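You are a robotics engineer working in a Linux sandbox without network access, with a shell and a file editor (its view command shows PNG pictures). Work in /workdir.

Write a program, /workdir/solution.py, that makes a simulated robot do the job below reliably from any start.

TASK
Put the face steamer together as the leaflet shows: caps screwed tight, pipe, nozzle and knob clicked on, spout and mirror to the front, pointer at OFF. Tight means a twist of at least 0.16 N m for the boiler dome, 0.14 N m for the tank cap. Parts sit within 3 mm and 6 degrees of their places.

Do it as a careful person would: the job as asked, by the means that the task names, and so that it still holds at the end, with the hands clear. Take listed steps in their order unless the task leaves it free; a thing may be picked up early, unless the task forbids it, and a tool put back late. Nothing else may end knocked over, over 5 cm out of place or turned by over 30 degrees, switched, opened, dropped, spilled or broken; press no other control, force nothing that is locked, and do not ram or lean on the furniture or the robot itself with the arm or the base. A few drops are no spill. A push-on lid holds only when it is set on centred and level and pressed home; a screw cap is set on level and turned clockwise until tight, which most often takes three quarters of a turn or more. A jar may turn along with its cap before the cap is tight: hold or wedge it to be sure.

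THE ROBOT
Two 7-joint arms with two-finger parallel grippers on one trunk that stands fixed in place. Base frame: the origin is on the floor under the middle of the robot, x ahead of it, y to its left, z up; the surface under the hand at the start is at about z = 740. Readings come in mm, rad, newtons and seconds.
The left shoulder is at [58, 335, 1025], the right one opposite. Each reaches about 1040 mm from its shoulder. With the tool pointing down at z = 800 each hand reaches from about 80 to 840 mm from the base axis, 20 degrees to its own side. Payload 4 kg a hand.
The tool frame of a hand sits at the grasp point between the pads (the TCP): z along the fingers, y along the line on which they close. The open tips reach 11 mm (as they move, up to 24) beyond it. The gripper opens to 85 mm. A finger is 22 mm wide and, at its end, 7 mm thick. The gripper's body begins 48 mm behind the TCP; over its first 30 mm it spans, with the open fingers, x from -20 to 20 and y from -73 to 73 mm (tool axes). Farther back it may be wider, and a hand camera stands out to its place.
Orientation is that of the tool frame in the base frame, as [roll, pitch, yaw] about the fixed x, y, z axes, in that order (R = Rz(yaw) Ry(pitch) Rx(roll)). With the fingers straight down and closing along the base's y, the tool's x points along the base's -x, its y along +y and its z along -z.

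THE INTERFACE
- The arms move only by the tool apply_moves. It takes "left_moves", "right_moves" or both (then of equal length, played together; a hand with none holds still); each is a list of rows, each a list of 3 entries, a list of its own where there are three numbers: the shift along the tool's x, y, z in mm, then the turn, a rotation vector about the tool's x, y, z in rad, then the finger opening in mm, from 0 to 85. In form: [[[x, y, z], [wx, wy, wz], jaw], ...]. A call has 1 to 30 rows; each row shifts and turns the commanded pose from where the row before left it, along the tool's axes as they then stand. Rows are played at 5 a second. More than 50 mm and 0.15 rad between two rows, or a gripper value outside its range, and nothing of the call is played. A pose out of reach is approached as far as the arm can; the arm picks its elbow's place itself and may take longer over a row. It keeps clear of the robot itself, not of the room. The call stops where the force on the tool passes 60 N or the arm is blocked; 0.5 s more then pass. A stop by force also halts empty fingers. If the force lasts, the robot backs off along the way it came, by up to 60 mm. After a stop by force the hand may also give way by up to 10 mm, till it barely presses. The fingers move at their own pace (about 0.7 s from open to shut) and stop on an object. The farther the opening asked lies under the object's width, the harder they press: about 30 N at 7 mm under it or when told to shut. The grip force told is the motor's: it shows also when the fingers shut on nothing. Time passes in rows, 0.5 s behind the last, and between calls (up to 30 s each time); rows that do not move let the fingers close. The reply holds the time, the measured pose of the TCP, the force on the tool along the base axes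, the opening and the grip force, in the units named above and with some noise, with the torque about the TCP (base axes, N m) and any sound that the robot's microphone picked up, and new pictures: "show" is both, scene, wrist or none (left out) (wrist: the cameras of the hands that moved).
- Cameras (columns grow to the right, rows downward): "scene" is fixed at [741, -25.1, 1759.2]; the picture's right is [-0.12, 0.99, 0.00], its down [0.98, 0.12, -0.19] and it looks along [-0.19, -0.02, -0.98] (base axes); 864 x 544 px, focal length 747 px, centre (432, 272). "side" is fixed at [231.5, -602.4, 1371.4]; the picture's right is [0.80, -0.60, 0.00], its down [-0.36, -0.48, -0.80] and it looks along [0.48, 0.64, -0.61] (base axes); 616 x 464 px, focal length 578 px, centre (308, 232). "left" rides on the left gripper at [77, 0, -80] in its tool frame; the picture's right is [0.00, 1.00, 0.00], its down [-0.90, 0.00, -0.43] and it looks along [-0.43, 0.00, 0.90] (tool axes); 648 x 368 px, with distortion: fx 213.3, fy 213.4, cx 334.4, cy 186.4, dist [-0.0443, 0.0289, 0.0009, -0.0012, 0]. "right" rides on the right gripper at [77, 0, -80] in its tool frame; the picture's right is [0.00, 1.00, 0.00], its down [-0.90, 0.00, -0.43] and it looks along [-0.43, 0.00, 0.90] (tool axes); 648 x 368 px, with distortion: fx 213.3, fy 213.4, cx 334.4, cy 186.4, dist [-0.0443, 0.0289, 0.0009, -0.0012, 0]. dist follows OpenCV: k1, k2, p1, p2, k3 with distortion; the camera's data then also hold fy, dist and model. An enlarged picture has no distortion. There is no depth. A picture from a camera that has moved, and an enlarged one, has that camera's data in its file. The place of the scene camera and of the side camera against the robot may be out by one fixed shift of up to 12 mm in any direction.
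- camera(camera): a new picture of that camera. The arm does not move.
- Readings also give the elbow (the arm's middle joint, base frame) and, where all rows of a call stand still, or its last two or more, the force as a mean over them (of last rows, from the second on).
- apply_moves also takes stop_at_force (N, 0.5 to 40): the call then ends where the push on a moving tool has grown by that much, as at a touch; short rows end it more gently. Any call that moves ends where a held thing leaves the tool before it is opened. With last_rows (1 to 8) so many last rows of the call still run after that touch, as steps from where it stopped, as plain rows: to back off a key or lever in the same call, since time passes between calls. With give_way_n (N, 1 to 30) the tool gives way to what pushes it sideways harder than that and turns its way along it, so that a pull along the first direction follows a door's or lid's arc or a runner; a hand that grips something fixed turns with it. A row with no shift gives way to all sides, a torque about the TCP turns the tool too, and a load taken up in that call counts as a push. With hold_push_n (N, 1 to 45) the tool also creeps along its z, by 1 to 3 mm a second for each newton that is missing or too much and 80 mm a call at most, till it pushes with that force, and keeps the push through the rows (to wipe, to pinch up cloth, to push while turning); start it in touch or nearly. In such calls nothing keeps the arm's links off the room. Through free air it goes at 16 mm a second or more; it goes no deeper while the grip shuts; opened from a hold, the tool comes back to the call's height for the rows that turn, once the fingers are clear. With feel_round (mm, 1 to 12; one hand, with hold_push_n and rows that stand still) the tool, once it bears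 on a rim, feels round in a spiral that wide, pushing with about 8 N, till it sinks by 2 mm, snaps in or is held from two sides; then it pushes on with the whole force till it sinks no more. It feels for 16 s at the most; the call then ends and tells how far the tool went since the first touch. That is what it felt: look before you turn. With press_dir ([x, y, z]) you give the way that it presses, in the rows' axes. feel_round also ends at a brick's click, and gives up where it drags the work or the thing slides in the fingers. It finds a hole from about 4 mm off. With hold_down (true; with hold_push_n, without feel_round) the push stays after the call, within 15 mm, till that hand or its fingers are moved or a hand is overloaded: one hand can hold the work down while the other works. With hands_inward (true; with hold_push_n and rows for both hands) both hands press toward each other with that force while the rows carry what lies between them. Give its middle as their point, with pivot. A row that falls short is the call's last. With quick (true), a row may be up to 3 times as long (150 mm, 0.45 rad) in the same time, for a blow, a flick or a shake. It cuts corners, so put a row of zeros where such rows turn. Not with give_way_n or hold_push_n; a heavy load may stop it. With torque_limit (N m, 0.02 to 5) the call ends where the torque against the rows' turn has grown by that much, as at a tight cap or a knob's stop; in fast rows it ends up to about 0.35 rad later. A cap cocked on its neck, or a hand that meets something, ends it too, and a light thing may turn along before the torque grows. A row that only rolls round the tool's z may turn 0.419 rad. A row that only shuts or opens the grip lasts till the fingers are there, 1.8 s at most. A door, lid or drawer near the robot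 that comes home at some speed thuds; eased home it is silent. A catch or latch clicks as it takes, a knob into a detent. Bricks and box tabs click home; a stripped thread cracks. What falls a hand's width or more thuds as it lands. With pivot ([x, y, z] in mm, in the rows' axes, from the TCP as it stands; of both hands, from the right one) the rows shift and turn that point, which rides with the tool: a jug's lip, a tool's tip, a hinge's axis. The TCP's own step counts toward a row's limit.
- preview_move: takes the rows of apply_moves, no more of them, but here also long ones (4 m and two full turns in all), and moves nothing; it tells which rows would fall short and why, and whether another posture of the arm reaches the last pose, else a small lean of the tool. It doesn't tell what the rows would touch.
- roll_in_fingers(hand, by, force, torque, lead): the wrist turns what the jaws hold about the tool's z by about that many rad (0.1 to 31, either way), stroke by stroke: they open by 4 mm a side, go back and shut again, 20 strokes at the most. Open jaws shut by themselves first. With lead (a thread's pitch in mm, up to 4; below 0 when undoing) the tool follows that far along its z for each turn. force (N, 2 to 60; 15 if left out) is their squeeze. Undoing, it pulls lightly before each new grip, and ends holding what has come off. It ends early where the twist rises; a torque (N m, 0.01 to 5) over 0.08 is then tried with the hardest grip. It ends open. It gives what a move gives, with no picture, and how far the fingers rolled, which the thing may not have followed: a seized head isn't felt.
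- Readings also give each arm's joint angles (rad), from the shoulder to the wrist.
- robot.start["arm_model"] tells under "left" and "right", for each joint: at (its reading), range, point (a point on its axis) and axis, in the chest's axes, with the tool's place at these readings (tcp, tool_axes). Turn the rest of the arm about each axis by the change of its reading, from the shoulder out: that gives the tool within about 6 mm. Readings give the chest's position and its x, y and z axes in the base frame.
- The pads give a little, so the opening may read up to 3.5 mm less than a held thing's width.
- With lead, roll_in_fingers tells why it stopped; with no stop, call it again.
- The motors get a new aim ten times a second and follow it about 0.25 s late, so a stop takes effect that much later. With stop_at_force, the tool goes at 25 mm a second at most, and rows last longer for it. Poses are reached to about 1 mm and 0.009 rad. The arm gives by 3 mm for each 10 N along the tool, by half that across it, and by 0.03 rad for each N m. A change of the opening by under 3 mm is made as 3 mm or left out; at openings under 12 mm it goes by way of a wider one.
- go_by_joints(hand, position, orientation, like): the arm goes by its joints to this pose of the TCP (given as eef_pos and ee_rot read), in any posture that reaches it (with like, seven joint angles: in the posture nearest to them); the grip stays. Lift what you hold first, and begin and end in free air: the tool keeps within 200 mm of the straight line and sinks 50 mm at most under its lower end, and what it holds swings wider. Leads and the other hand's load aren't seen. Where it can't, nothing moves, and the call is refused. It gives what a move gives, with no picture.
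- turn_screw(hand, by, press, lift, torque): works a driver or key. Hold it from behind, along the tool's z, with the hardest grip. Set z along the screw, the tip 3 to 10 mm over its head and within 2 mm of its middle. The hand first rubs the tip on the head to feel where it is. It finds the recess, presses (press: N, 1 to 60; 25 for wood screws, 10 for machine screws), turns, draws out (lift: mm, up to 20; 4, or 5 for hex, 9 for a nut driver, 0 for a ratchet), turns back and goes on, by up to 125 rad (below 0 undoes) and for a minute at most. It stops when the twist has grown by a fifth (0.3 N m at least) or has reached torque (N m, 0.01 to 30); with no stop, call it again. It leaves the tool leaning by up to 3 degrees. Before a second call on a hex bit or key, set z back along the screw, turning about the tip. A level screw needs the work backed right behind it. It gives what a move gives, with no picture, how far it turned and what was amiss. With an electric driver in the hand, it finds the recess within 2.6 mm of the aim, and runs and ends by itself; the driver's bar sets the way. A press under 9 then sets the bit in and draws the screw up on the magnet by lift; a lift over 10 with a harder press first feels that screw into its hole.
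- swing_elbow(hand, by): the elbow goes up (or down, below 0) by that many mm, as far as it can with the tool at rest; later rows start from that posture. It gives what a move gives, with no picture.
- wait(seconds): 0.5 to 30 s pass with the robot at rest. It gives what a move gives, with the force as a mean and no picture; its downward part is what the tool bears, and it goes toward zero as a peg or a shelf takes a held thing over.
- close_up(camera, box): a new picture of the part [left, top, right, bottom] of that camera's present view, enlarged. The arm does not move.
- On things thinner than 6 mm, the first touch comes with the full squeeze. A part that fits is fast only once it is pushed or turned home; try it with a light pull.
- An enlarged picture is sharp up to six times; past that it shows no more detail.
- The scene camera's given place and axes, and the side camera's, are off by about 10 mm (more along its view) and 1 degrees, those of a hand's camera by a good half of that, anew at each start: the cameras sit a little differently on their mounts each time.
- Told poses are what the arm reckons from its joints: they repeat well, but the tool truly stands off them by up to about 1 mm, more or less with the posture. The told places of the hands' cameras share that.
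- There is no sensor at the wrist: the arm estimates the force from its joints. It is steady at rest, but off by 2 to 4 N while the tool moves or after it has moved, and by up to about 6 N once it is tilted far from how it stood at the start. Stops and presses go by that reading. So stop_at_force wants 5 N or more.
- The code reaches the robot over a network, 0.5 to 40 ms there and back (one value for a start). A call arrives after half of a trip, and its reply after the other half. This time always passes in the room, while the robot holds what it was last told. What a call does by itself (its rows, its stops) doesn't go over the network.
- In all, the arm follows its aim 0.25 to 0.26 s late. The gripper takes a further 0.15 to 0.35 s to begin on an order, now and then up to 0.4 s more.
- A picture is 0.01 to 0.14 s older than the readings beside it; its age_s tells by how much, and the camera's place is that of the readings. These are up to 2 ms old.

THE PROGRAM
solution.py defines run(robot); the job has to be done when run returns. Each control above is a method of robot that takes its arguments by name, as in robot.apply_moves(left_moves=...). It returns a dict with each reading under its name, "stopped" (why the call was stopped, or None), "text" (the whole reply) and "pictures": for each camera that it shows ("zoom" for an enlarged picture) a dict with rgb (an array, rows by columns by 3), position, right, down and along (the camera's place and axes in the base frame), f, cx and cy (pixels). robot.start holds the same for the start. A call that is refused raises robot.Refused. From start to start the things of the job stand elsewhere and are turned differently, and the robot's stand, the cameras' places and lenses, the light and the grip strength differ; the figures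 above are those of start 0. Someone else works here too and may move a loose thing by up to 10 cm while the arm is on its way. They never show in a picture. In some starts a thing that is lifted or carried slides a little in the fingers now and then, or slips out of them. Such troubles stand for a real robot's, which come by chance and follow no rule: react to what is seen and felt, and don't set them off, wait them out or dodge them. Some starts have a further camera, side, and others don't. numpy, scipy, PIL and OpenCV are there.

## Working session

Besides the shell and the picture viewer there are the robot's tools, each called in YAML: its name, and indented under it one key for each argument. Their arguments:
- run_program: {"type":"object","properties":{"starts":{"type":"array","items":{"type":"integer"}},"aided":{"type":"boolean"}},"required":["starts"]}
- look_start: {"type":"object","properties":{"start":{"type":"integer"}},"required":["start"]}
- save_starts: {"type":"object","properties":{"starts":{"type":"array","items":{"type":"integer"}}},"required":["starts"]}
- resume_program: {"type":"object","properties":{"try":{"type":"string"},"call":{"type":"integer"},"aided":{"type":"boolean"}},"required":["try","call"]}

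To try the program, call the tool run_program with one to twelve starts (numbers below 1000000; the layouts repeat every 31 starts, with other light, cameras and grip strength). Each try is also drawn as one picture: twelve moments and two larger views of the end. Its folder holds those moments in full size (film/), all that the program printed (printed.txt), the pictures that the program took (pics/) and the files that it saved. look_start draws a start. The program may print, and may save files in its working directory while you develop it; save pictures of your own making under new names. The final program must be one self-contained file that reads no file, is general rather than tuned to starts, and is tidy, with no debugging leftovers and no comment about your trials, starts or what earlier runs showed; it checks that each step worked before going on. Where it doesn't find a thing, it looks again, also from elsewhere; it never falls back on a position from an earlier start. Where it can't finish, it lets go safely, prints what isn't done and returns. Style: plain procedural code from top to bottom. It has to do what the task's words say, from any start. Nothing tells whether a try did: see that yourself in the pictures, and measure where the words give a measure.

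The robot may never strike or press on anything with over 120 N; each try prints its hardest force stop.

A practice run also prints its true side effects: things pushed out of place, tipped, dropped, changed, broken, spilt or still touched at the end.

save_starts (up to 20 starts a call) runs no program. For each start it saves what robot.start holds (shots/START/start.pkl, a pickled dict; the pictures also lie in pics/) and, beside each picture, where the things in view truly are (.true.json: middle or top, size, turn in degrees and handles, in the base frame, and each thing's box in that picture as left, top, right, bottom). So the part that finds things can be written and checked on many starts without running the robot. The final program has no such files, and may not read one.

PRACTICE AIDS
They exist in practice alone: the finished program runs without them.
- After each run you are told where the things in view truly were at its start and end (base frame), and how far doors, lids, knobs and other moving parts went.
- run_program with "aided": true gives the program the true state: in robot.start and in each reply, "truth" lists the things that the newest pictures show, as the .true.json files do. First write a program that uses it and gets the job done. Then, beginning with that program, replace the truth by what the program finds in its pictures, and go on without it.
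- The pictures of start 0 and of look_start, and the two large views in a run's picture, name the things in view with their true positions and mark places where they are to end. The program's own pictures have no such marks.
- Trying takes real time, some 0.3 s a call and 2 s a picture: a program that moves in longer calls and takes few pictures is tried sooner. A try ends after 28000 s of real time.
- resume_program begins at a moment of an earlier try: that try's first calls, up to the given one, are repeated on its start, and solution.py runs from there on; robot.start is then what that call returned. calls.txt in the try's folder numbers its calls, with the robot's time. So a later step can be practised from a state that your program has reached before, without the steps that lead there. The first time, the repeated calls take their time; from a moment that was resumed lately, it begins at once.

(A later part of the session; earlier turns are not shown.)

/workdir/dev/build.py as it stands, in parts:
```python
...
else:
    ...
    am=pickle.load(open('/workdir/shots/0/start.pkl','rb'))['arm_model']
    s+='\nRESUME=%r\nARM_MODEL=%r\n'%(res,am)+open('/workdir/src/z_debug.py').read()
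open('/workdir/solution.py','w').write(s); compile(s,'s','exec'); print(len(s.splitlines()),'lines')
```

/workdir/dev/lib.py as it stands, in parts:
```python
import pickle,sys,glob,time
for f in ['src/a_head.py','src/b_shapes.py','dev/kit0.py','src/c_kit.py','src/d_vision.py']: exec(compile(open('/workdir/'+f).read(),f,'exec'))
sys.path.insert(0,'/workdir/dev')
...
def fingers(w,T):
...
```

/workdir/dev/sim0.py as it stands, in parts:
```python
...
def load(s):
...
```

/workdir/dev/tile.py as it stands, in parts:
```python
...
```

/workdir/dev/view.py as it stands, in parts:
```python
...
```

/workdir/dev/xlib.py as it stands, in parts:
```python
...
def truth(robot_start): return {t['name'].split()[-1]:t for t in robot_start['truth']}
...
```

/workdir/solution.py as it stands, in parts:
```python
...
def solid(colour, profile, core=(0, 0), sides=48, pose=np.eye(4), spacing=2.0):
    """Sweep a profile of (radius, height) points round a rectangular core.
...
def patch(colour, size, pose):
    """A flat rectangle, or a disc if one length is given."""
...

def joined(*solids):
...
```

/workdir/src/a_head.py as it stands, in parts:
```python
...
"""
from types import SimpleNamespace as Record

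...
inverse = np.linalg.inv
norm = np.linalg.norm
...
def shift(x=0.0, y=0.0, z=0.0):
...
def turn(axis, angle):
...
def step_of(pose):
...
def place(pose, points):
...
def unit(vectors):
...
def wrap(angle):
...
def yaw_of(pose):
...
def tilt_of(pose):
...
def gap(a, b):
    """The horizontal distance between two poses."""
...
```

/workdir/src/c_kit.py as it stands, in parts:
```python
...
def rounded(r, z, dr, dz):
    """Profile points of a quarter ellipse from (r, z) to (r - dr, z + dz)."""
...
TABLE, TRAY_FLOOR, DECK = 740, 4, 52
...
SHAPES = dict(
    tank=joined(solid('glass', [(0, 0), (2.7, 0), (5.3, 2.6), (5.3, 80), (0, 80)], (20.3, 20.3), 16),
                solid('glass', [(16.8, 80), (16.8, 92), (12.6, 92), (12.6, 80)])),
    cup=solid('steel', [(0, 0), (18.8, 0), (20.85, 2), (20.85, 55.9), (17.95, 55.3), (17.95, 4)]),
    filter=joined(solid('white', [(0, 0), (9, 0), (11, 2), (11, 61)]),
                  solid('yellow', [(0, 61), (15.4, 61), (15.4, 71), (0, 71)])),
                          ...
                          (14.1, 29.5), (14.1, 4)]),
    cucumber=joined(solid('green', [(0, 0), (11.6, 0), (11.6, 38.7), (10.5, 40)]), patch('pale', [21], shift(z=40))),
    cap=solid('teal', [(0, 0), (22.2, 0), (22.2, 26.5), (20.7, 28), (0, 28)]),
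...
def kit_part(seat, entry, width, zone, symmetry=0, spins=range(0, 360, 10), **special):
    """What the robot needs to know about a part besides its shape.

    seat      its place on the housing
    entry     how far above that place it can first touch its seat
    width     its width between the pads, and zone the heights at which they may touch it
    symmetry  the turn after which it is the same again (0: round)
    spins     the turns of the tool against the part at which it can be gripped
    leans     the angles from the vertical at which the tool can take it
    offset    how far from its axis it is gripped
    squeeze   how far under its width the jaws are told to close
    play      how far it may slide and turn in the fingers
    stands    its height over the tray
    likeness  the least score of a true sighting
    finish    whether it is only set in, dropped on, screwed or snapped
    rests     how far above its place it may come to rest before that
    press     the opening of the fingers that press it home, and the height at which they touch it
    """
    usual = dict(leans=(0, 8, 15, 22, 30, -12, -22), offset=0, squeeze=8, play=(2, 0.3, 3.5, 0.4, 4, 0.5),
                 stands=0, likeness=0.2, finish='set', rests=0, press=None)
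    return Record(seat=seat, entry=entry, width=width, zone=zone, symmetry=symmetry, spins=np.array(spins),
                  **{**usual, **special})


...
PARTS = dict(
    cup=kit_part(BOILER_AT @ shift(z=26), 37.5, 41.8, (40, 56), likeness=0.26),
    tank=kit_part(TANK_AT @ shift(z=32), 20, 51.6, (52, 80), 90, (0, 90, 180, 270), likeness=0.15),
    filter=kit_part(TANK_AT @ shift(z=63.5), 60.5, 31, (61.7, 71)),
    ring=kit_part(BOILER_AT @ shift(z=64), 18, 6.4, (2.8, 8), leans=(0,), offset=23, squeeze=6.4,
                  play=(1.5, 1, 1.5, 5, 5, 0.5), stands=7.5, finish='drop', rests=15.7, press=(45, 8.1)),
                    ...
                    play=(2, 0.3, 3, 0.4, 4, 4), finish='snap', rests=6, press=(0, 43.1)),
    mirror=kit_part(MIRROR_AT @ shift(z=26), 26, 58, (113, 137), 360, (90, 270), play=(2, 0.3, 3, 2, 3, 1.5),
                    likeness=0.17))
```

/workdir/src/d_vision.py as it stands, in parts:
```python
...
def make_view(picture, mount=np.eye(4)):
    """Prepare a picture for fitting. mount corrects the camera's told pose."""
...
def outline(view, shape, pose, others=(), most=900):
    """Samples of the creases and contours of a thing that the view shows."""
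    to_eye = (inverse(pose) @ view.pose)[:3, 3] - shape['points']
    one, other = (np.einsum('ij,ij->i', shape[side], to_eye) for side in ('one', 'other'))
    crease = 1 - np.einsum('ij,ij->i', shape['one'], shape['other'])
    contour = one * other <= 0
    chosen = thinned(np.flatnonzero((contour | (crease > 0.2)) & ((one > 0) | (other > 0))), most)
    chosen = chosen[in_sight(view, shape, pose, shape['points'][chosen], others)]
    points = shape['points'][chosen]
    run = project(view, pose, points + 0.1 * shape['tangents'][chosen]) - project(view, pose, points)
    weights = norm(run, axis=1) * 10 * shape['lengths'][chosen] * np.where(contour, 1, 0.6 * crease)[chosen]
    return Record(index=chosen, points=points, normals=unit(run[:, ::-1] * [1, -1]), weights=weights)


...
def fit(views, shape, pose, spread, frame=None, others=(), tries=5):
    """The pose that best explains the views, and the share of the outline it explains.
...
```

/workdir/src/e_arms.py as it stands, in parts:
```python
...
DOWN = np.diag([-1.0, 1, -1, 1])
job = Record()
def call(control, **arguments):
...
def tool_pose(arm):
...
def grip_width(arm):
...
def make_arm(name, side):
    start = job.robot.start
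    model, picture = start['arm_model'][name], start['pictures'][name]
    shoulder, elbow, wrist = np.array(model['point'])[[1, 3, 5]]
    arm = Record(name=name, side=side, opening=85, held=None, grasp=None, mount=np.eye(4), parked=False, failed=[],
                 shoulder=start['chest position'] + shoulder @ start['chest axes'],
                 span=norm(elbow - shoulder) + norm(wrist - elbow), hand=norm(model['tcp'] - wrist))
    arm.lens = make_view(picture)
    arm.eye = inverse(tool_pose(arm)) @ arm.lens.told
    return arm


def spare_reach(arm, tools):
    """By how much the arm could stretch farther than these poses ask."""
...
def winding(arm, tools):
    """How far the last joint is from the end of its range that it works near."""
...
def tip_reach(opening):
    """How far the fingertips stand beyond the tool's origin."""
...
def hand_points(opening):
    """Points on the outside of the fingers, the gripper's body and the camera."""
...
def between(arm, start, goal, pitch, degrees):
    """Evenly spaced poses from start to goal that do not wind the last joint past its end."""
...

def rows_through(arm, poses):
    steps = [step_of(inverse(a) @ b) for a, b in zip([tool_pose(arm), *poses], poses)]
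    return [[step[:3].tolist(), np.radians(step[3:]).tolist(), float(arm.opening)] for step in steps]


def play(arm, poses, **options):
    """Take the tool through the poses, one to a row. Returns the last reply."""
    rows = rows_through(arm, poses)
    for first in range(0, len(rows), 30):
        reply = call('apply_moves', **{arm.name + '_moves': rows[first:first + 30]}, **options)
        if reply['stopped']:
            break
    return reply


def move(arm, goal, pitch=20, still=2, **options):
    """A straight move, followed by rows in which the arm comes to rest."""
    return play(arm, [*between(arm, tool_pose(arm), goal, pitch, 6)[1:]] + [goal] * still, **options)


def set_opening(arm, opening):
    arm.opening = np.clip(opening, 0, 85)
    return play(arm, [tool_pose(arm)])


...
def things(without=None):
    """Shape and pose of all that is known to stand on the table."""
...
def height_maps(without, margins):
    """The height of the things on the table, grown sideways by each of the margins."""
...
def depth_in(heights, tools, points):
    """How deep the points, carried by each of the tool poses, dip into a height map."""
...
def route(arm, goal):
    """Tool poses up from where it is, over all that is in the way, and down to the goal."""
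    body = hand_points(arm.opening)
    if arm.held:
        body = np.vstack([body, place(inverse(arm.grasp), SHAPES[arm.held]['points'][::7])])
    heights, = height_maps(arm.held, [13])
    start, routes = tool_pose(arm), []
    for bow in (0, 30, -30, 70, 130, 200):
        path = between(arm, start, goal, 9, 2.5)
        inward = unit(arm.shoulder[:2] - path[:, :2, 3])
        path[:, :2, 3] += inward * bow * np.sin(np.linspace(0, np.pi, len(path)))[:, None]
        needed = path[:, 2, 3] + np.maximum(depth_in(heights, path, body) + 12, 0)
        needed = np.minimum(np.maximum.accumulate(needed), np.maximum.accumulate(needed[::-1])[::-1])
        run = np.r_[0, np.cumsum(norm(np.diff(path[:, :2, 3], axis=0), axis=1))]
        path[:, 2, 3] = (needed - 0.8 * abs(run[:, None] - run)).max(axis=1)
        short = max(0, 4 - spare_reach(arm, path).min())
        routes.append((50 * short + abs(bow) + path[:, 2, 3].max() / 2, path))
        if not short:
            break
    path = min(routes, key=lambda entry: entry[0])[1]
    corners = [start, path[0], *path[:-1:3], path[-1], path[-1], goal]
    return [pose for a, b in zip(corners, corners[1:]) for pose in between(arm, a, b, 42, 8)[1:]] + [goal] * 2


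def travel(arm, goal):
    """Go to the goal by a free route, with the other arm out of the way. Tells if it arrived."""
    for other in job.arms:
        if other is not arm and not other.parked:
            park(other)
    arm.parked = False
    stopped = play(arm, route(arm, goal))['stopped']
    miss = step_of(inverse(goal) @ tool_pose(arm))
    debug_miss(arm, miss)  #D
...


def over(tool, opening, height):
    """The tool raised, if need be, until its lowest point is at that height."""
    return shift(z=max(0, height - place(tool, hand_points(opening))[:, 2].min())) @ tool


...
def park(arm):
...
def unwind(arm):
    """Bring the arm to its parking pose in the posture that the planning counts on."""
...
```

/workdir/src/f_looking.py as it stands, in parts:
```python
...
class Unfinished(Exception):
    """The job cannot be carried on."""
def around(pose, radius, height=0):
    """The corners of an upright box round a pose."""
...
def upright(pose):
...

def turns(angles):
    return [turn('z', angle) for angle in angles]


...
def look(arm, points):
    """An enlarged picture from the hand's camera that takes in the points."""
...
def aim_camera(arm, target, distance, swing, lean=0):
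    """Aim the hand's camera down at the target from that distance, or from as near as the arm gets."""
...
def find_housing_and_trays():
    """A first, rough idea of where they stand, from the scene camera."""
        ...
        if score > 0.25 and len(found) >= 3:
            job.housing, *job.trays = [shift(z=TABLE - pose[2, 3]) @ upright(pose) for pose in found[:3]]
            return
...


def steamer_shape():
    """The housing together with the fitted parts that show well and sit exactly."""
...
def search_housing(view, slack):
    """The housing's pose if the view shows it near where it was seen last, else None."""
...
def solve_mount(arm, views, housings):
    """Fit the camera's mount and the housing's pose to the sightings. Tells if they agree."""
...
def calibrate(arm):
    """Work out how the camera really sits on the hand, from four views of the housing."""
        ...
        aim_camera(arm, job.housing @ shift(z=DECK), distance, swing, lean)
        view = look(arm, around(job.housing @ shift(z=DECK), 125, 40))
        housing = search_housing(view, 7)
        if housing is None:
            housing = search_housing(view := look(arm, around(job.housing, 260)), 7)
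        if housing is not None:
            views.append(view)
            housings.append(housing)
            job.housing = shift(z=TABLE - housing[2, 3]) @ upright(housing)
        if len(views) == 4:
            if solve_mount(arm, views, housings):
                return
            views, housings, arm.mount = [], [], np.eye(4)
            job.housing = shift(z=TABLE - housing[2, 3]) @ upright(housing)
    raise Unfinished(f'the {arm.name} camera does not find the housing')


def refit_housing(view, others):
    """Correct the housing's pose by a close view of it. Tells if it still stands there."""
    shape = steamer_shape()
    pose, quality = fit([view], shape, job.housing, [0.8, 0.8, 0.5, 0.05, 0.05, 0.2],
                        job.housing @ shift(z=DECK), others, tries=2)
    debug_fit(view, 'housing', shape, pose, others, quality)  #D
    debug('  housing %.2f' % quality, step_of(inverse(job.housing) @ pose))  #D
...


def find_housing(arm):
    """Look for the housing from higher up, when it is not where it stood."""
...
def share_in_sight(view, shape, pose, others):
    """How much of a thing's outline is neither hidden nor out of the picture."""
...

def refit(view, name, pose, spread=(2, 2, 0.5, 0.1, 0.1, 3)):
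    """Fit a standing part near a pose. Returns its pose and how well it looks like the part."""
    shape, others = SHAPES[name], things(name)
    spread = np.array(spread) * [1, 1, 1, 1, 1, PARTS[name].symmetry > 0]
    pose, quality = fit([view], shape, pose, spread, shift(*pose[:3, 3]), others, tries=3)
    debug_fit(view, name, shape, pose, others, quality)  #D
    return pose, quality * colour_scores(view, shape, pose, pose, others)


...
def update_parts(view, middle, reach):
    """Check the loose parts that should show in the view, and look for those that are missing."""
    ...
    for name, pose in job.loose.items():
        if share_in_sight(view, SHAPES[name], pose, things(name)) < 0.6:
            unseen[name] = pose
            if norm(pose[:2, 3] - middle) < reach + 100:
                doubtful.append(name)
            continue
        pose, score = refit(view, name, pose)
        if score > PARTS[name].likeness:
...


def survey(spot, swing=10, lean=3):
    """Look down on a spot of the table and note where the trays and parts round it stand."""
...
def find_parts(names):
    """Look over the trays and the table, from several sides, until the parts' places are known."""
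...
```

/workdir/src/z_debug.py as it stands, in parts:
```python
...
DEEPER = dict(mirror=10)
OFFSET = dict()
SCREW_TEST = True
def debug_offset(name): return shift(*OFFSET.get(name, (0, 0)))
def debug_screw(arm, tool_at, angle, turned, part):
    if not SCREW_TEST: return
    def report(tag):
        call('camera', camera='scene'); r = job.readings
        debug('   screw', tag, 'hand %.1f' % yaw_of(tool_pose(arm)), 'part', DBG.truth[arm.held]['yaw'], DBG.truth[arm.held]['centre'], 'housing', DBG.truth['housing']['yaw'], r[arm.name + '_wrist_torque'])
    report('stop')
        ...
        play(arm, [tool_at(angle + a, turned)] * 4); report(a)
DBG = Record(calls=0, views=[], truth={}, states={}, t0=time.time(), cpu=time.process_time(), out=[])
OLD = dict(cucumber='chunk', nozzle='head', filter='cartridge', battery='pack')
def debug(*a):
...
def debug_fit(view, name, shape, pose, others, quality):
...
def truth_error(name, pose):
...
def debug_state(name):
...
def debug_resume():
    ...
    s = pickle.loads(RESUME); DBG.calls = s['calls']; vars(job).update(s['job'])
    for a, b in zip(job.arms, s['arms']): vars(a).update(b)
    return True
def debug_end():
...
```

```bash
cd /workdir; cp -r src src_v1; python3 - <<'E'
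import re
def sub(f,a,b,n=1):
    s=open(f).read(); assert s.count(a)>=1,(f,a); assert n==0 or s.count(a)==n,(f,a,s.count(a)); open(f,'w').write(s.replace(a,b))
k='src/c_kit.py'
sub(k,"""    cucumber=joined(solid('green', [(0, 0), (11.6, 0), (11.6, 38.7), (10.5, 40)]), patch('pale', [21], shift(z=40))),""",
"""    cucumber=joined(solid('green', [(0, 0), (11.9, 0)] + rounded(11.9, 38.7, 1.3, 1.3)), patch('pale', [22.2], shift(z=40))),""")
sub(k,"""    leans     the angles from the vertical at which the tool can take it
""","""    leans     the angles from the vertical at which the tool can take it
    slants    the angles from the horizontal at which the fingers can close on it
""")
sub(k,"""    usual = dict(leans=(0, 8, 15, 22, 30, -12, -22), offset=0, squeeze=8, play=(2, 0.3, 3.5, 0.4, 4, 0.5),
                 stands=0, likeness=0.2, finish='set', rests=0, press=None)""",
"""    usual = dict(leans=(0, 8, 15, 22, 30, -12, -22), slants=(0,), offset=0, squeeze=8,
                 play=(2, 0.3, 3.5, 0.4, 4, 0.5), stands=0, likeness=0.2, finish='set', rests=0, press=None)""")
sub(k,"""(90, 270), play=(2, 0.3, 3, 2, 3, 1.5),
                    likeness=0.17))""","""(90, 270), play=(2, 0.3, 3, 1.5, 3, 1.5),
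                    leans=(0, 8, 15, -8, -15, -22), slants=(0, 10, 18, 25, 32, -10, -20), likeness=0.17))""")
sub('src/d_vision.py',"Record(index=chosen, points","Record(points")
sub('src/a_head.py',"from types import","from itertools import product\nfrom types import")
e='src/e_arms.py'
sub(e,'''def rows_through(arm, poses):
    steps = [step_of(inverse(a) @ b) for a, b in zip([tool_pose(arm), *poses], poses)]
    return [[step[:3].tolist(), np.radians(step[3:]).tolist(), float(arm.opening)] for step in steps]


def play(arm, poses, **options):
    """Take the tool through the poses, one to a row. Returns the last reply."""
    rows = rows_through(arm, poses)
    for first in range(0, len(rows), 30):
        reply = call('apply_moves', **{arm.name + '_moves': rows[first:first + 30]}, **options)
        if reply['stopped']:
            break
    return reply


def move(arm, goal, pitch=20, still=2, **options):
    """A straight move, followed by rows in which the arm comes to rest."""
    return play(arm, [*between(arm, tool_pose(arm), goal, pitch, 6)[1:]] + [goal] * still, **options)


def set_opening(arm, opening):
    arm.opening = np.clip(opening, 0, 85)
    return play(arm, [tool_pose(arm)])
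''','''def play(arm, poses, in_touch=False, **options):
    """Take the tool through the poses, one to a row. Tells if it was stopped on the way.

    A tool in touch stands off its aim, so its rows start from that aim and not from the readings.
    """
    steps = [step_of(inverse(a) @ b) for a, b in zip([arm.aim if in_touch else tool_pose(arm), *poses], poses)]
    rows = [[step[:3].tolist(), np.radians(step[3:]).tolist(), float(arm.opening)] for step in steps]
    for first in range(0, len(rows), 30):
        if call('apply_moves', **{arm.name + '_moves': rows[first:first + 30]}, **options)['stopped']:
            arm.aim = tool_pose(arm)
            return True
    arm.aim = poses[-1]
    return False


def move(arm, goal, pitch=20, still=2, in_touch=False, **options):
    """A straight move, followed by rows in which the arm comes to rest. Tells if it was stopped."""
    poses = between(arm, arm.aim if in_touch else tool_pose(arm), goal, pitch, 6)[1:]
    return play(arm, [*poses] + [goal] * still, in_touch, **options)


def set_opening(arm, opening):
    arm.opening = np.clip(opening, 0, 85)
    play(arm, [arm.aim], in_touch=True)
''')
sub(e,"    arm.lens = make_view(picture)\n","    arm.aim, arm.lens = tool_pose(arm), make_view(picture)\n")
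sub(e,"""        body = np.vstack([body, place(inverse(arm.grasp), SHAPES[arm.held]['points'][::7])])""",
"""        body = np.vstack([body, place(inverse(arm.grasp) @ shift(z=-18), SHAPES[arm.held]['points'][::7])])""")
sub(e,"play(arm, route(arm, goal))['stopped']","play(arm, route(arm, goal))")
sub(e,'''def over(tool, opening, height):
    """The tool raised, if need be, until its lowest point is at that height."""
    return shift(z=max(0, height - place(tool, hand_points(opening))[:, 2].min())) @ tool
''','''def over(tool, opening, height, way=np.array([0, 0, 1])):
    """The tool raised that way, if need be, until its lowest point is at that height."""
    return shift(*way / way[2] * max(0, height - place(tool, hand_points(opening))[:, 2].min())) @ tool
''')
f='src/f_looking.py'
sub(f,'''        view = look(arm, around(job.housing @ shift(z=DECK), 125, 40))
        housing = search_housing(view, 7)
        if housing is None:
            housing = search_housing(view := look(arm, around(job.housing, 260)), 7)
        if housing is not None:
            views.append(view)
            housings.append(housing)
            job.housing = shift(z=TABLE - housing[2, 3]) @ upright(housing)
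        if len(views) == 4:
            if solve_mount(arm, views, housings):
                return
            views, housings, arm.mount = [], [], np.eye(4)
            job.housing = shift(z=TABLE - housing[2, 3]) @ upright(housing)
''','''        for radius in (125, 260):
            view = look(arm, around(job.housing @ shift(z=DECK), radius, 40))
            housing = search_housing(view, 7)
            if housing is not None:
                views.append(view)
                housings.append(housing)
                job.housing = on_table(housing)
                break
        if len(views) == 4:
            if solve_mount(arm, views, housings):
                return
            views, housings, arm.mount, job.housing = [], [], np.eye(4), on_table(housing)
''')
sub(f,"[shift(z=TABLE - pose[2, 3]) @ upright(pose) for pose in found[:3]]","[on_table(pose) for pose in found[:3]]")
sub(f,'''def turns(angles):''','''def on_table(pose):
    return shift(z=TABLE - pose[2, 3]) @ upright(pose)


def turns(angles):''')
sub(f,'''    shape = steamer_shape()
    pose, quality = fit([view], shape, job.housing, [0.8, 0.8, 0.5, 0.05, 0.05, 0.2],
                        job.housing @ shift(z=DECK), others, tries=2)
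''','''    shape, deck = steamer_shape(), job.housing @ shift(z=DECK)
    pose, quality = fit([view], shape, job.housing, [0.8, 0.8, 0.5, 0.05, 0.05, 0.2], deck, others, tries=2)
    if quality < 0.4:
        pushed, pushed_quality = fit([view], shape, job.housing, [5, 5, 0.3, 0.05, 0.05, 2], deck, others, tries=8)
        debug('  housing pushed? %.2f %.2f' % (quality, pushed_quality), step_of(inverse(job.housing) @ pushed))  #D
        if pushed_quality > quality + 0.08:
            pose, quality = pushed, pushed_quality
''')
sub(f,'''def refit(view, name, pose, spread=(2, 2, 0.5, 0.1, 0.1, 3)):''','''def refit(view, name, pose, spread=(2, 2, 0.5, 0.1, 0.1, 4)):''')
sub(f,'''    spread = np.array(spread) * [1, 1, 1, 1, 1, PARTS[name].symmetry > 0]
''','''    spread = np.array(spread) * [1, 1, 1, 1, 1, PARTS[name].symmetry > 0]
    if name == 'mirror':
        spread[3:5] = np.maximum(spread[3:5], 1)
''')
sub(f,'''        if share_in_sight(view, SHAPES[name], pose, things(name)) < 0.6:
            unseen[name] = pose
            if norm(pose[:2, 3] - middle) < reach + 100:
                doubtful.append(name)
            continue
''','''        distance = norm(pose[:2, 3] - middle)
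        if distance > reach + 30 or share_in_sight(view, SHAPES[name], pose, things(name)) < 0.7:
            unseen[name] = pose
            if distance < reach + 100:
                doubtful.append(name)
            continue
''')
E
cat > src/g_job.py <<'E'


# --------------------------------------------------------------------------------- planning

def height_of(name, pose):
    """The z of the part's highest point."""
    return place(pose, SHAPES[name]['points'])[:, 2].max()


def grip_frame(arm, part, spin, slant):
    """The middle of the grip in the part's frame, with y along the line of closing."""
    return shift(z=np.mean(part.zone)) @ turn('y', slant) @ turn('z', spin) @ shift(y=arm.side * part.offset)


def tool_in_grip(part, lean):
    """The tool's pose in the grip's frame."""
    beyond = (np.ptp(part.zone) / 2 - 8 * abs(np.sin(np.radians(lean)))) / np.cos(np.radians(lean))
    return turn('y', -lean) @ DOWN @ shift(z=beyond - tip_reach(part.width))


def tool_costs(arm, tools, rise, opening, maps):
    """How awkward tool poses are that are come down to from rise above; inf if impossible."""
    spare = np.minimum(spare_reach(arm, tools), spare_reach(arm, shift(z=rise) @ tools))
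    wound, points = winding(arm, tools), hand_points(opening)
    costs = np.interp(spare, [5, 20, 50], [5, 1, 0]) + np.interp(wound, [-10, 10, 60, 140, 240], [6, 0, 0, 2, 5])
    for heights, cost in zip(maps, (np.inf, 6, 1.5)):
        costs = costs + np.where(depth_in(heights, tools, points) > 0, cost, 0)
    for failed in arm.failed:
        costs = costs + 5 * np.exp(-(((tools - failed) * [2.7, 2.7, 2.7, 0.01]) ** 2).sum(axis=(-1, -2)))
    points = place(tools, points)
    unseen = ((points[..., 0] > job.far_edge + 10) & (points[..., 2] < TABLE + 170)).any(axis=-1)
    return np.where((spare < 5) | (wound < -10) | (wound > 240) | unseen, np.inf, costs)


def direct_plan(name, source, target, entry, maps):
    """The easiest way for one hand to take the part from source to target."""
    part, plans = PARTS[name], []
    turned = part.spins[None, :] - part.spins[:, None]
    same = turned % (part.symmetry or 1) == 0
    lift, dropped = max(TABLE + 85 - source[2, 3], 40), part.rests * (entry > 0)
    for arm, slant in product(job.arms, part.slants):
        frames = np.array([grip_frame(arm, part, spin, slant) for spin in part.spins])
        for lean in part.leans:
            grasps = frames @ tool_in_grip(part, lean)
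            takes, puts = source @ grasps, shift(z=dropped) @ target @ grasps
            put_costs = tool_costs(arm, puts, entry + 25 - dropped, part.width + 8, maps)
            if part.finish == 'screw' and entry:
                put_costs = put_costs + sum(np.isinf(np.roll(put_costs, k)) / abs(k) for k in range(-6, 7) if k)
            costs = (tool_costs(arm, takes, lift, part.width + 12, maps)[:, None] + put_costs
                     + abs(winding(arm, takes)[:, None] - winding(arm, puts)) / 100
                     + np.where(same, (abs(lean) + abs(slant)) / 10, np.inf))
            take, put = np.unravel_index(costs.argmin(), costs.shape)
            plans.append(Record(cost=costs[take, put], name=name, part=part, arm=arm, lean=lean, frame=frames[take],
                                grasp=grasps[take], turned=turn('z', turned[take, put]), source=source, stage=None))
    return min(plans, key=lambda plan: plan.cost)


def stage_poses(name):
    """Poses on the free table in front of the housing where the part can be taken anew."""
    spots = [job.housing @ shift(x, -150) for x in (0, -50, 50)]
    spot = max(spots, key=lambda s: min([100] + [gap(s, p) for other, p in job.loose.items() if other != name]))
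    return [shift(*spot[:2, 3], TABLE) @ rest for rest in turns(range(0, PARTS[name].symmetry or 1, 30))]


def make_plan(name):
    """How to bring a part to its seat: directly, or by way of the table for a better grip."""
    part, source, maps = PARTS[name], job.loose[name], height_maps(name, (2, 5, 10))
    job.far_edge = max(place(pose, shape['points'])[:, 0].max() for shape, pose in things())
    seat = job.housing @ part.seat
    plans = [direct_plan(name, source, seat, part.entry, maps)]
    if plans[0].cost > 10 and name != 'mirror':
        for stage in stage_poses(name):
            plan = direct_plan(name, source, stage, 0, maps)
            plan.cost += 6 + direct_plan(name, stage, seat, part.entry, maps).cost
            plan.stage = stage
            plans.append(plan)
    plan = min(plans, key=lambda plan: plan.cost)
    if plan.cost == np.inf:
        raise Unfinished(f'no hand can bring the {name} to its place')
    debug('plan', name, plan.arm.name, 'cost %.1f' % plan.cost, 'lean', plan.lean, 'spin', round(yaw_of(plan.frame)), 'slant', round(tilt_of(plan.frame)), 'turned', round(yaw_of(plan.turned)), 'staged' * (plan.stage is not None))  #D
    return plan


def hover(plan, pose, clearance):
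    """The tool's pose on its way to the part at pose, that far over the part's top."""
    return over(pose @ plan.grasp, plan.arm.opening, height_of(plan.name, pose) + clearance, (pose @ plan.frame)[:3, 2])


def seat_of(plan, height=0.0):
    return shift(z=height) @ job.housing @ plan.part.seat @ plan.turned


# ------------------------------------------------------------------------- taking and giving

def holding(arm):
    width = PARTS[arm.held].width
    return max(width - 5, 4.5) < grip_width(arm) < width + 3


def held_pose(arm):
    return tool_pose(arm) @ inverse(arm.grasp)


def bring_to(arm, pose, **options):
    """Move straight until the held part has that pose. Tells if the move was stopped."""
    return move(arm, pose @ arm.grasp, **options)


def let_go(plan, pose):
    """Open the fingers a little and draw them up off the part, which stands at pose."""
    arm = plan.arm
    set_opening(arm, max(plan.part.width + 9, 16))
    arm.held = None
    move(arm, over(tool_pose(arm), arm.opening, height_of(plan.name, pose) + 14, (pose @ plan.frame)[:3, 2]))


def grip(plan, pose):
    """Come down on the part from just above it and close the fingers. Tells if they hold it."""
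    arm, tool = plan.arm, pose @ plan.grasp
    arm.opening = plan.part.width + 12
    move(arm, hover(plan, pose, 6), still=3)
    if move(arm, tool, pitch=5, stop_at_force=9):
        arm.failed.append(tool)
        return False
    set_opening(arm, plan.part.width - plan.part.squeeze)
    found = inverse(pose) @ tool_pose(arm)
    arm.held, arm.grasp = plan.name, found @ shift(y=found[:3, 1] @ (plan.grasp - found)[:3, 3])
    debug('  grip', grip_width(arm), job.readings[arm.name + '_grip_force'], step_of(inverse(tool) @ tool_pose(arm)))  #D
    return holding(arm)


def take(name):
    """Look, plan and pick the part up. Returns the plan, or None if the part is not in the hand."""
    find_parts([name])
    if name not in job.loose:
        raise Unfinished(f'the {name} was not found')
    plan, pose = make_plan(name), job.loose[name]
    arm = plan.arm
    tallest = max(height_of(other, at) for other, at in job.loose.items() if other in (name, 'tank', 'dome', 'filter'))
    arm.opening = 85
    high = over(pose @ plan.grasp, 85, max(tallest + 15, height_of(name, pose) + 45))
    travel(arm, shift(*-25 * unit(np.r_[high[:2, 3] - arm.shoulder[:2], 0])) @ high)
    update_parts(look(arm, around(pose, 95, max(50, np.ptp(SHAPES[name]['points'][:, 2])))), pose[:2, 3], 110)
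    if name not in job.loose or gap(job.loose[name], pose) > 20:
        return None

    plan, pose = make_plan(name), job.loose[name]
    if plan.arm is not arm:
        return None
    arm.opening = max(plan.part.width + 12, 40)
    if not travel(arm, hover(plan, pose, 14)):
        arm.failed.append(pose @ plan.grasp)
        return None
    pose, score = refit(look(arm, place(pose, SHAPES[name]['points']) + [[[-15, -15, 0]], [[15, 15, 0]]]), name, pose)
    debug('  hover %.2f' % score, step_of(inverse(job.loose[name]) @ pose), truth_error(name, pose))  #D
    if score < 0.8 * plan.part.likeness:
        del job.loose[name]
        return None

    job.loose[name] = plan.source = pose
    if grip(plan, pose):
        move(arm, shift(z=28) @ tool_pose(arm), pitch=9, still=0)
        if holding(arm):
            del job.loose[name]
            return plan
    let_go(plan, pose)


def measure_grip(plan, target, others=()):
    """See how the part sits in the fingers, where it may have slid.

    Returns the view, which also shows the target, or None if the part cannot be made out.
    """
    arm, play, shape = plan.arm, plan.part.play, SHAPES[plan.name]
    pose = held_pose(arm)
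    frame = pose @ plan.frame
    view = look(arm, np.vstack([place(pose, shape['points']), around(target, 45)]))

    def merit(entry):
        step = step_of(inverse(frame) @ entry[0] @ inverse(pose) @ frame)
        debug('  held %.2f' % entry[1], step)  #D
        return entry[1] - min(0.035 * norm(step[:3]) + 0.01 * norm(step[3:]), 0.12)

    fits = [fit([view], shape, pose, np.minimum(play, [0.3, 0.3, 0.15, 1, 1, 1]), frame, others, tries=0),
            fit([view], shape, pose, play, frame, others, tries=6)]
    if max(quality for _, quality in fits) < 0.45:
        fits += [fit([view], shape, shift(*-sunk * frame[:3, 2]) @ pose, np.multiply(play, [2, 1, 1, 1, 1.5, 1]), frame,
                     others, tries=8) for sunk in (9, 20)]
    pose, quality = max(fits, key=merit)
    debug_fit(view, plan.name, shape, pose, others, quality)  #D
    debug('       chose %.2f' % quality, 'w', grip_width(arm), truth_error(plan.name, pose))  #D
    if quality > 0.28:
        arm.grasp = inverse(pose) @ tool_pose(arm)
        return view


def set_down(plan, target):
    """Stand the held part at target, on the table or where it came from."""
    arm, name = plan.arm, plan.name
    if holding(arm):
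        travel(arm, shift(z=40) @ target @ arm.grasp)
    if holding(arm):
        measure_grip(plan, target)
        bring_to(arm, shift(z=25) @ target)
        bring_to(arm, shift(z=-1) @ target, pitch=3, stop_at_force=7)
        job.loose[name] = job.last_seen[name] = target
        let_go(plan, target)
    else:
        job.last_seen[name], arm.held = tool_pose(arm), None


def line_up(plan):
    """Hold the part just over its seat, by sight. Tells if it got there."""
    arm, entry = plan.arm, plan.part.entry
    for _ in range(6):
        if not holding(arm):
            return False
        view = measure_grip(plan, seat_of(plan, entry))
        if view is None:
            move(arm, shift(z=8) @ tool_pose(arm))
        elif refit_housing(view, [(SHAPES[plan.name], held_pose(arm))]):
            off = step_of(inverse(seat_of(plan, entry + 5)) @ held_pose(arm))
            bring_to(arm, seat_of(plan, entry + 5), pitch=8)
            if norm(off[:2]) < 2 and norm(off[3:]) < 2 and abs(off[2]) < 5:
                return True
        elif not find_housing(arm) or not travel(arm, seat_of(plan, entry + 25) @ arm.grasp):
            return False
    return False


def insert(plan):
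    """Lower the held part into its seat, trying round about where it catches.

    Tells if it went in as far as it goes by itself.
    """
    arm, part = plan.arm, plan.part
    depth = {'drop': part.rests, 'screw': part.rests - 2}.get(part.finish, -1.5)
    depth -= DEEPER.get(plan.name, 0)  #D

    def height():
        return held_pose(arm)[2, 3] - seat_of(plan)[2, 3]

    if not travel(arm, seat_of(plan, part.entry + 25) @ arm.grasp):
        return False
    for radius, force in ((0, 8), (0, 13), (1, 9), (2, 9)):
        if not line_up(plan):
            return False
        debug('  aim', step_of(inverse(seat_of(plan)) @ held_pose(arm)))  #D
        for angle in range(0, 360, 60) if radius else [0]:
            aside = shift(*radius * turn('z', angle)[:2, 0])
            aside = aside @ debug_offset(plan.name)  #D
            if radius or plan.name in OFFSET:
                bring_to(arm, aside @ seat_of(plan, height()), still=1)
            stopped = bring_to(arm, aside @ seat_of(plan, depth), pitch=4, stop_at_force=force)
            debug('  down', step_of(inverse(seat_of(plan)) @ held_pose(arm)), job.readings[arm.name + '_wrist_force'])  #D
            if stopped and holding(arm) and height() < part.rests + 10:
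                measure_grip(plan, seat_of(plan, part.entry), things())
            if not holding(arm):
                return False
            if height() < part.rests + 3 + DEEPER.get(plan.name, 0):
                return True
            move(arm, shift(z=4) @ tool_pose(arm))
        move(arm, shift(z=max(part.entry + 5 - height(), 0)) @ tool_pose(arm), pitch=6)
    return False


# -------------------------------------------------------------------------------- fastening

TIGHT, THREAD_PITCH = 0.25, 3


def twist_on(arm):
    return job.readings[arm.name + '_wrist_torque'][2]


def screw_on(plan):
    """Turn the held cap clockwise, stroke by stroke. Tells if it has become tight.

    The twist that it withstands is what the wrist is relieved of when the fingers open.
    """
    arm, part, seat = plan.arm, plan.part, seat_of(plan)
    seat[:2, 3], start = held_pose(arm)[:2, 3], held_pose(arm)[2, 3] - seat[2, 3]
    thread = 360 * part.rests / THREAD_PITCH

    def tool_at(angle, turned):
        return shift(z=start - THREAD_PITCH * min(turned, thread) / 360 - 1.2) @ seat @ turn('z', angle) @ arm.grasp

    def room(direction):
        tools = np.array([tool_at(direction * angle, thread) for angle in range(7, 176, 7)])
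        free = tool_costs(arm, tools, 0, part.width + 9, height_maps(plan.name, (2, 4, 6))) < np.inf
        return direction * 7 * int(np.r_[free & (winding(arm, tools) > 0), False].argmin())

    low, high = room(-1), room(1)
    angle, turned, stopped = 0, 0, False
    for _ in range(50):
        end = max(low, angle - 14) if stopped else low
        stroke = [tool_at(a, turned + angle - a) for a in [*range(angle - 7, end, -7), end, end, end]]
        stopped = play(arm, stroke, in_touch=True, torque_limit=1.0 if stopped else 0.3)
        reached = wrap(yaw_of(inverse(seat) @ held_pose(arm))) if stopped else end
        turned, angle, twist = turned + angle - reached, 7 * round(reached / 7), twist_on(arm)
        debug('  stroke', (low, high), 'turned %.0f' % turned, 'z %.1f' % (held_pose(arm)[2, 3] - seat[2, 3]), job.readings[arm.name + '_wrist_torque'], job.readings[arm.name + '_wrist_force'], grip_width(arm))  #D
        set_opening(arm, part.width + 9)
        debug('     twist %.2f' % (twist - twist_on(arm)), job.readings[arm.name + '_wrist_torque'], job.readings[arm.name + '_wrist_force'], debug_screw(plan))  #D
        if twist - twist_on(arm) > TIGHT and turned > thread / 2 and not stopped:
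            return True
        if turned > 2.5 * thread:
            break
        back = min(high, max(low + 14, angle) if stopped else low + 175)
        play(arm, [tool_at(a, turned) for a in [*range(angle, back, 7), back, back]])
        set_opening(arm, part.width - part.squeeze)
        angle = back
    return False


def press_home(plan, force):
    """Press down on a part that lies on its seat, with the tips of the fingers."""
    arm, (opening, height), seat = plan.arm, plan.part.press, seat_of(plan)
    edge = shift(-10 * np.sign(plan.lean), 0, -tip_reach(opening))
    tool = seat @ turn('z', yaw_of(plan.frame)) @ shift(z=height) @ turn('y', -plan.lean) @ DOWN @ edge
    above = over(tool, opening, height_of(plan.name, seat) + plan.part.rests + 4)
    if gap(tool_pose(arm), above) > 30:
        travel(arm, shift(z=20) @ above)
    arm.opening = opening
    move(arm, above, still=4)
    move(arm, shift(z=-0.65 * force) @ tool, pitch=2.5, stop_at_force=force)
    debug('  press', step_of(inverse(tool) @ tool_pose(arm)), job.readings[arm.name + '_wrist_force'])  #D
    move(arm, shift(z=6) @ above, still=0, in_touch=True)
    set_opening(arm, 70)


def sits_right(plan, off):
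    slack = 1.3 if plan.name == 'cucumber' else 1
    return norm(off[:2]) < 2.5 * slack and abs(off[2]) < 2.8 * slack and norm(off[3:5]) < 4.5 * slack and abs(off[5]) < 4


def check_seat(plan):
    """Look at the part on its seat, if need be from other sides too.

    Returns its pose, or None if it is not there, and whether it sits right.
    """
    arm, name, shape, seen = plan.arm, plan.name, SHAPES[plan.name], None
    for swing in (None, 20, 100):
        if swing:
            aim_camera(arm, seat_of(plan, plan.part.entry), 190, swing)
        view = look(arm, np.vstack([place(seat_of(plan), shape['points']), around(seat_of(plan, plan.part.entry), 50)]))
        if not refit_housing(view, [(shape, seat_of(plan))]) and swing:
            find_housing(arm)
        seat = seat_of(plan)
        home, home_score = refit(view, name, seat, [0.5, 0.5, 0.7, 1, 1, 3])
        raised, score = refit(view, name, shift(z=7) @ seat, [1.5, 1.5, 4, 4, 4, 4])
        debug('  check %.2f/%.2f' % (home_score, score), step_of(inverse(seat) @ home), step_of(inverse(seat) @ raised), truth_error(name, seat))  #D
        pose, score = (raised, score) if score > 1.15 * home_score else (home, home_score)
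        if score > 0.7 * plan.part.likeness:
            seen = pose
            if sits_right(plan, step_of(inverse(seat) @ pose)):
                return pose, True
    return seen, False


def finish(plan):
    """Fasten the inserted part and let go of it. Tells if it then sits right."""
    name, part = plan.name, plan.part
    tight = part.finish == 'screw' and holding(plan.arm) and screw_on(plan)
    let_go(plan, seat_of(plan, part.rests))
    for force in (25, 35, 40):
        if part.finish == 'drop' or (part.finish == 'snap' and job.clicks == plan.clicks):
            press_home(plan, 8 if part.finish == 'drop' else force)
        pose, right = check_seat(plan)
        fast = {'snap': job.clicks > plan.clicks, 'screw': tight}.get(part.finish)
        if right and fast is not False:
            job.fitted[name] = part.seat @ plan.turned
            return True
        if fast or pose is None or part.press is None:
            break
    if fast and pose is not None:
        job.loose[name] = pose
        raise Unfinished(f'the {name} does not sit right')
    if pose is not None:
        job.loose[name] = pose
    job.last_seen[name] = job.housing
    return False


def assemble(name):
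    """Fit one part, taking it anew as often as it is lost or found out of place."""
    for arm in job.arms:
        arm.failed = []
    for _ in range(12):
        plan = take(name)
        if plan is None:
            continue
        arm, plan.clicks = plan.arm, job.clicks
        if plan.stage is not None:
            set_down(plan, plan.stage @ plan.turned)
        elif insert(plan) or (not holding(arm) and gap(held_pose(arm), seat_of(plan)) < 10):
            if finish(plan):
                return
        else:
            arm.failed.append(seat_of(plan) @ plan.grasp)
            set_down(plan, plan.source)
    raise Unfinished(f'the {name} could not be fitted')


def prepare():
    """Find the housing, the trays and the parts, and calibrate the hands' cameras."""
    if debug_resume(): return  #D
    for arm in job.arms:
        unwind(arm)
    find_housing_and_trays()
    for arm in job.arms:
        calibrate(arm)
        survey(min(job.trays, key=lambda tray: gap(tray, shift(*arm.shoulder))))
    find_parts(['mirror'])


def run(robot):
    vars(job).update(robot=robot, readings=dict(robot.start), housing=None, trays=[], loose={}, fitted={},
                     last_seen={}, clicks=0)
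    job.arms = [make_arm('left', 1), make_arm('right', -1)]
    try:
        prepare()
        for name in PARTS:
            if name in job.fitted: continue  #D
            debug_state(name)  #D
            assemble(name)
            print(f'The {name} is in place.')
    except Unfinished as reason:
        print(f'Stopped: {reason}. Not fitted:', ', '.join(name for name in PARTS if name not in job.fitted))
    for arm in job.arms:
        if not arm.parked:
            park(arm)
    debug_end()  #D
E
python3 - <<'E'
s=open('/workdir/src/z_debug.py').read()
a=s.index('SCREW_TEST = True'); b=s.index('DBG = Record')
s=s[:a]+'''def debug_offset(name): return shift(*OFFSET.get(name, (0, 0)))
def debug_screw(plan):
    if not DBG.truth: return ''
    call('camera', camera='scene'); t = DBG.truth.get(plan.name, {})
    return 'yaw %s %s housing %s %s' % (t.get('yaw'), t.get('centre'), DBG.truth['housing']['yaw'], DBG.truth['housing']['centre'])
'''+s[b:]
s=s.replace("""    for a, b in zip(job.arms, s['arms']): vars(a).update(b)
""","""    for a, b in zip(job.arms, s['arms']): vars(a).update(b); a.aim = tool_pose(a)
""")
open('/workdir/src/z_debug.py','w').write(s)
E
python3 dev/build.py runs/011_start0 mirror; python3 -m pyflakes solution.py 2>&1 | head
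```

```text
python3.13: No module named pyflakesTraceback (most recent call last):
  File "/workdir/dev/build.py", line 9, in <module>
    res=pickle.load(open(sys.argv[2]+'/log.pkl','rb'))['states'][sys.argv[3]]; print('resume at call',pickle.loads(res)['calls'])
                    ~~~~^^^^^^^^^^^^^^^^^^^^^^^^^^^^^
FileNotFoundError: [Errno 2] No such file or directory: 'mirror/log.pkl'
```

```bash
cd /workdir; sed -i 's/ and turned > thread \/ 2 and not stopped:/ and turned > thread \/ 2:/' src/g_job.py; python3 dev/build.py debug runs/011_start0 mirror; tail -3 runs/011_start0/calls.txt | cut -c1-200; sed -n '400,404p' runs/011_start0/calls.txt | cut -c1-160; head -3 runs/011_start0/calls.txt | cut -c1-160
```

```text
resume at call 403
1418 lines
402 731.7 s apply_moves
403 731.7 s close_up
404 737.2 s apply_moves
400 729.1 s apply_moves
401 730.0 s apply_moves
402 731.7 s apply_moves
403 731.7 s close_up
404 737.2 s apply_moves
1 2.0 s go_by_joints
2 2.7 s apply_moves
3 4.7 s go_by_joints
```

resume_program:
  try: "011_start0"
  call: 403
  aided: true

```text
start 0: the program ran to its end; ended at 780 s after 27 calls; force stops 0; side effects: none; picture: runs/012_start0/film.png
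truly, at the start (base frame, mm): steamer housing middle [642.0, 15.0, 772.0], turned -91.0 degrees; boiler cup middle [521.0, 212.0, 772.0], turned -88.0 degrees; sealing ring middle [711.0, 345.0, 755.0], turned -88.0 degrees; herb basket middle [716.0, 220.0, 759.0], turned -88.0 degrees; cucumber chunk middle [668.0, 278.0, 764.0], turned -88.0 degrees; water tank middle [520.0, -301.0, 790.0], turned -91.0 degrees; filter cartridge middle [622.0, -182.0, 779.0], turned -91.0 degrees; battery pack middle [620.0, -302.0, 772.0], turned -91.0 degrees; scent vial middle [571.0, -242.0, 768.0], turned -91.0 degrees; stem mirror middle [717.0, -309.0, 821.0], turned -91.0 degrees; boiler dome middle [521.0, 337.0, 783.0], turned -88.0 degrees; steam pipe middle [616.0, 211.0, 771.0], turned -88.0 degrees; nozzle head middle [617.0, 347.0, 769.0], turned -123.0 degrees; tank cap middle [522.0, -181.0, 758.0], turned -91.0 degrees; timer knob middle [717.0, -179.0, 753.0], turned -41.0 degrees; blue boiler tray middle [618.0, 276.0, 746.0], turned -88.0 degrees
truly, at the end (base frame, mm): steamer housing middle [645.0, 17.0, 772.0], turned -91.0 degrees; boiler cup middle [660.0, 69.0, 794.0], turned -119.0 degrees; herb basket middle [660.0, 68.0, 817.0], turned -119.0 degrees; water tank middle [666.0, -38.0, 818.0], turned -2.0 degrees; filter cartridge middle [665.0, -38.0, 839.0], turned -83.0 degrees; battery pack middle [597.0, -42.0, 794.0], turned -91.0 degrees; scent vial middle [599.0, 18.0, 796.0], turned -72.0 degrees; stem mirror middle [708.0, 14.0, 849.0], turned -91.0 degrees; boiler dome middle [661.0, 69.0, 834.0], turned 104.0 degrees; steam pipe middle [661.0, 69.0, 884.0], turned -100.0 degrees; nozzle head middle [651.0, 69.0, 922.0], turned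 -91.0 degrees; tank cap middle [666.0, -38.0, 866.0], turned 97.0 degrees; timer knob middle [596.0, 76.0, 801.0], turned -91.0 degrees; blue boiler tray middle [618.0, 276.0, 746.0], turned -88.0 degrees; blue tank tray middle [616.0, -242.0, 752.0], turned -91.0 degrees; towel middle [622.0, -588.0, 761.0], its own corners [[533.0, -556.0, 743.0], [656.0, -631.0, 743.0], [767.0, -608.0, 743.0], [540.0, -520.0, 743.0]], 26% lying open
0.68 [ 0.61  0.1  -0.29  0.16  1.79  0.12]
[419 762]        chose 0.68 w 57.60 true-est [ 1.2 -0.5  0.3] tilt 1/1 yaw 0
[422 765]   housing 0.60 [ 0.09  0.09  0.01 -0.01 -0.   -0.04]
[422 765]   check 0.44/0.58 [ 0.2  -0.31  0.71  0.12 -0.02 -0.56] [ 1.5  -1.09  4.56  0.91 -0.52  0.26] true-est [-1.7 -0.1  5.1] tilt 1/0 yaw 0
[424 769]    miss [ 0.53 -0.69  0.84  0.38  0.17 -0.11] [0.384, 1.086, -0.531, 0.539, 0.469, 1.587, 2.644]
[425 769]   housing 0.49 [-0.36  0.08 -0.14 -0.   -0.   -0.14]
[425 769]   check 0.45/0.52 [ 0.27 -0.89  3.7   0.47 -0.08  0.65] [ 0.58 -1.15  4.69  0.9  -0.16  0.3 ] true-est [-1.7 -0.3  5.3] tilt 1/0 yaw 1
[427 774]   housing 0.51 [0.1  0.08 0.03 0.01 0.02 0.12]
[427 774]   check 0.22/0.42 [-0.02  0.25  0.35 -2.39 -0.11  1.5 ] [ 0.15 -0.85  0.52 -4.11  1.    1.46] true-est [ 3.2 -0.3  5.2] tilt 3/0 yaw 0
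The mirror is in place.
[428 780] end real 1287 cpu 3
```

```bash
cd /workdir; cut -c1-200 runs/012_start0/printed.txt | grep -v '^ *$' | head -60; python3 dev/view.py runs/012_start0 /tmp/v.png 3 660 $(python3 -c "
import pickle
print(*[v['call'] for v in pickle.load(open('runs/012_start0/log.pkl','rb'))['views']])")
```

```text
[403 732] ===== mirror real 1212 cpu 1
[403 732] plan mirror right cost 9.5 lean 8 spin 90 slant 18 turned 0 
[406 742] plan mirror right cost 9.7 lean 8 spin 90 slant 18 turned 0 
[408 745]   hover 0.52 [ 0.73 -0.64 -0.44 -0.49 -0.31  0.29] true-est [1.1 0.2 0.4] tilt 1/2 yaw -0
[411 751]   grip 57.60 23.10 [-0.73 -0.    0.53  0.21  0.02 -0.12]
[413 757]    miss [ 1.03 -0.43  0.04 -0.15  0.02 -0.04] [0.194, 0.991, -0.637, 0.756, 0.347, 1.211, 2.524]
[414 757]   held 0.69 [ 0.16  0.04  0.04  0.35  0.15 -0.  ]
[414 757]   held 0.69 [ 0.19  0.03  0.01  0.34  0.18 -0.01]
[414 757]        chose 0.69 w 57.60 true-est [0.6 0.1 0.2] tilt 1/1 yaw 0
[414 757]   housing 0.46 [-0.49  0.05  0.25 -0.01 -0.   -0.06]
[416 758]   held 0.67 [-0.1   0.06  0.03 -0.06  0.22 -0.09]
[416 758]   held 0.68 [-0.22  0.08  0.12 -0.08  0.14 -0.07]
[416 758]        chose 0.68 w 57.60 true-est [ 0.8 -0.5  0.7] tilt 0/0 yaw 0
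[416 758]   housing 0.49 [-0.16  0.1   0.51 -0.01 -0.   -0.14]
[417 760]   aim [ 0.06 -0.01 31.11 -0.26 -0.1  -0.12]
[418 762]    ! stopped in row 10 (right hand): the force on the tool changed by as much as was asked
[418 762]   down [ 1.05  1.43  4.81  0.26 -0.01 -0.22] [-1.0, -0.4, 1.5]
[419 762]   held 0.68 [ 0.28  0.13 -0.02  0.19  1.44  0.13]
[419 762]   held 0.68 [ 0.61  0.1  -0.29  0.16  1.79  0.12]
[419 762]        chose 0.68 w 57.60 true-est [ 1.2 -0.5  0.3] tilt 1/1 yaw 0
[422 765]   housing 0.60 [ 0.09  0.09  0.01 -0.01 -0.   -0.04]
[422 765]   check 0.44/0.58 [ 0.2  -0.31  0.71  0.12 -0.02 -0.56] [ 1.5  -1.09  4.56  0.91 -0.52  0.26] true-est [-1.7 -0.1  5.1] tilt 1/0 yaw 0
[424 769]    miss [ 0.53 -0.69  0.84  0.38  0.17 -0.11] [0.384, 1.086, -0.531, 0.539, 0.469, 1.587, 2.644]
[425 769]   housing 0.49 [-0.36  0.08 -0.14 -0.   -0.   -0.14]
[425 769]   check 0.45/0.52 [ 0.27 -0.89  3.7   0.47 -0.08  0.65] [ 0.58 -1.15  4.69  0.9  -0.16  0.3 ] true-est [-1.7 -0.3  5.3] tilt 1/0 yaw 1
[427 774]   housing 0.51 [0.1  0.08 0.03 0.01 0.02 0.12]
[427 774]   check 0.22/0.42 [-0.02  0.25  0.35 -2.39 -0.11  1.5 ] [ 0.15 -0.85  0.52 -4.11  1.    1.46] true-est [ 3.2 -0.3  5.2] tilt 3/0 yaw 0
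The mirror is in place.
[428 780] end real 1287 cpu 3
```

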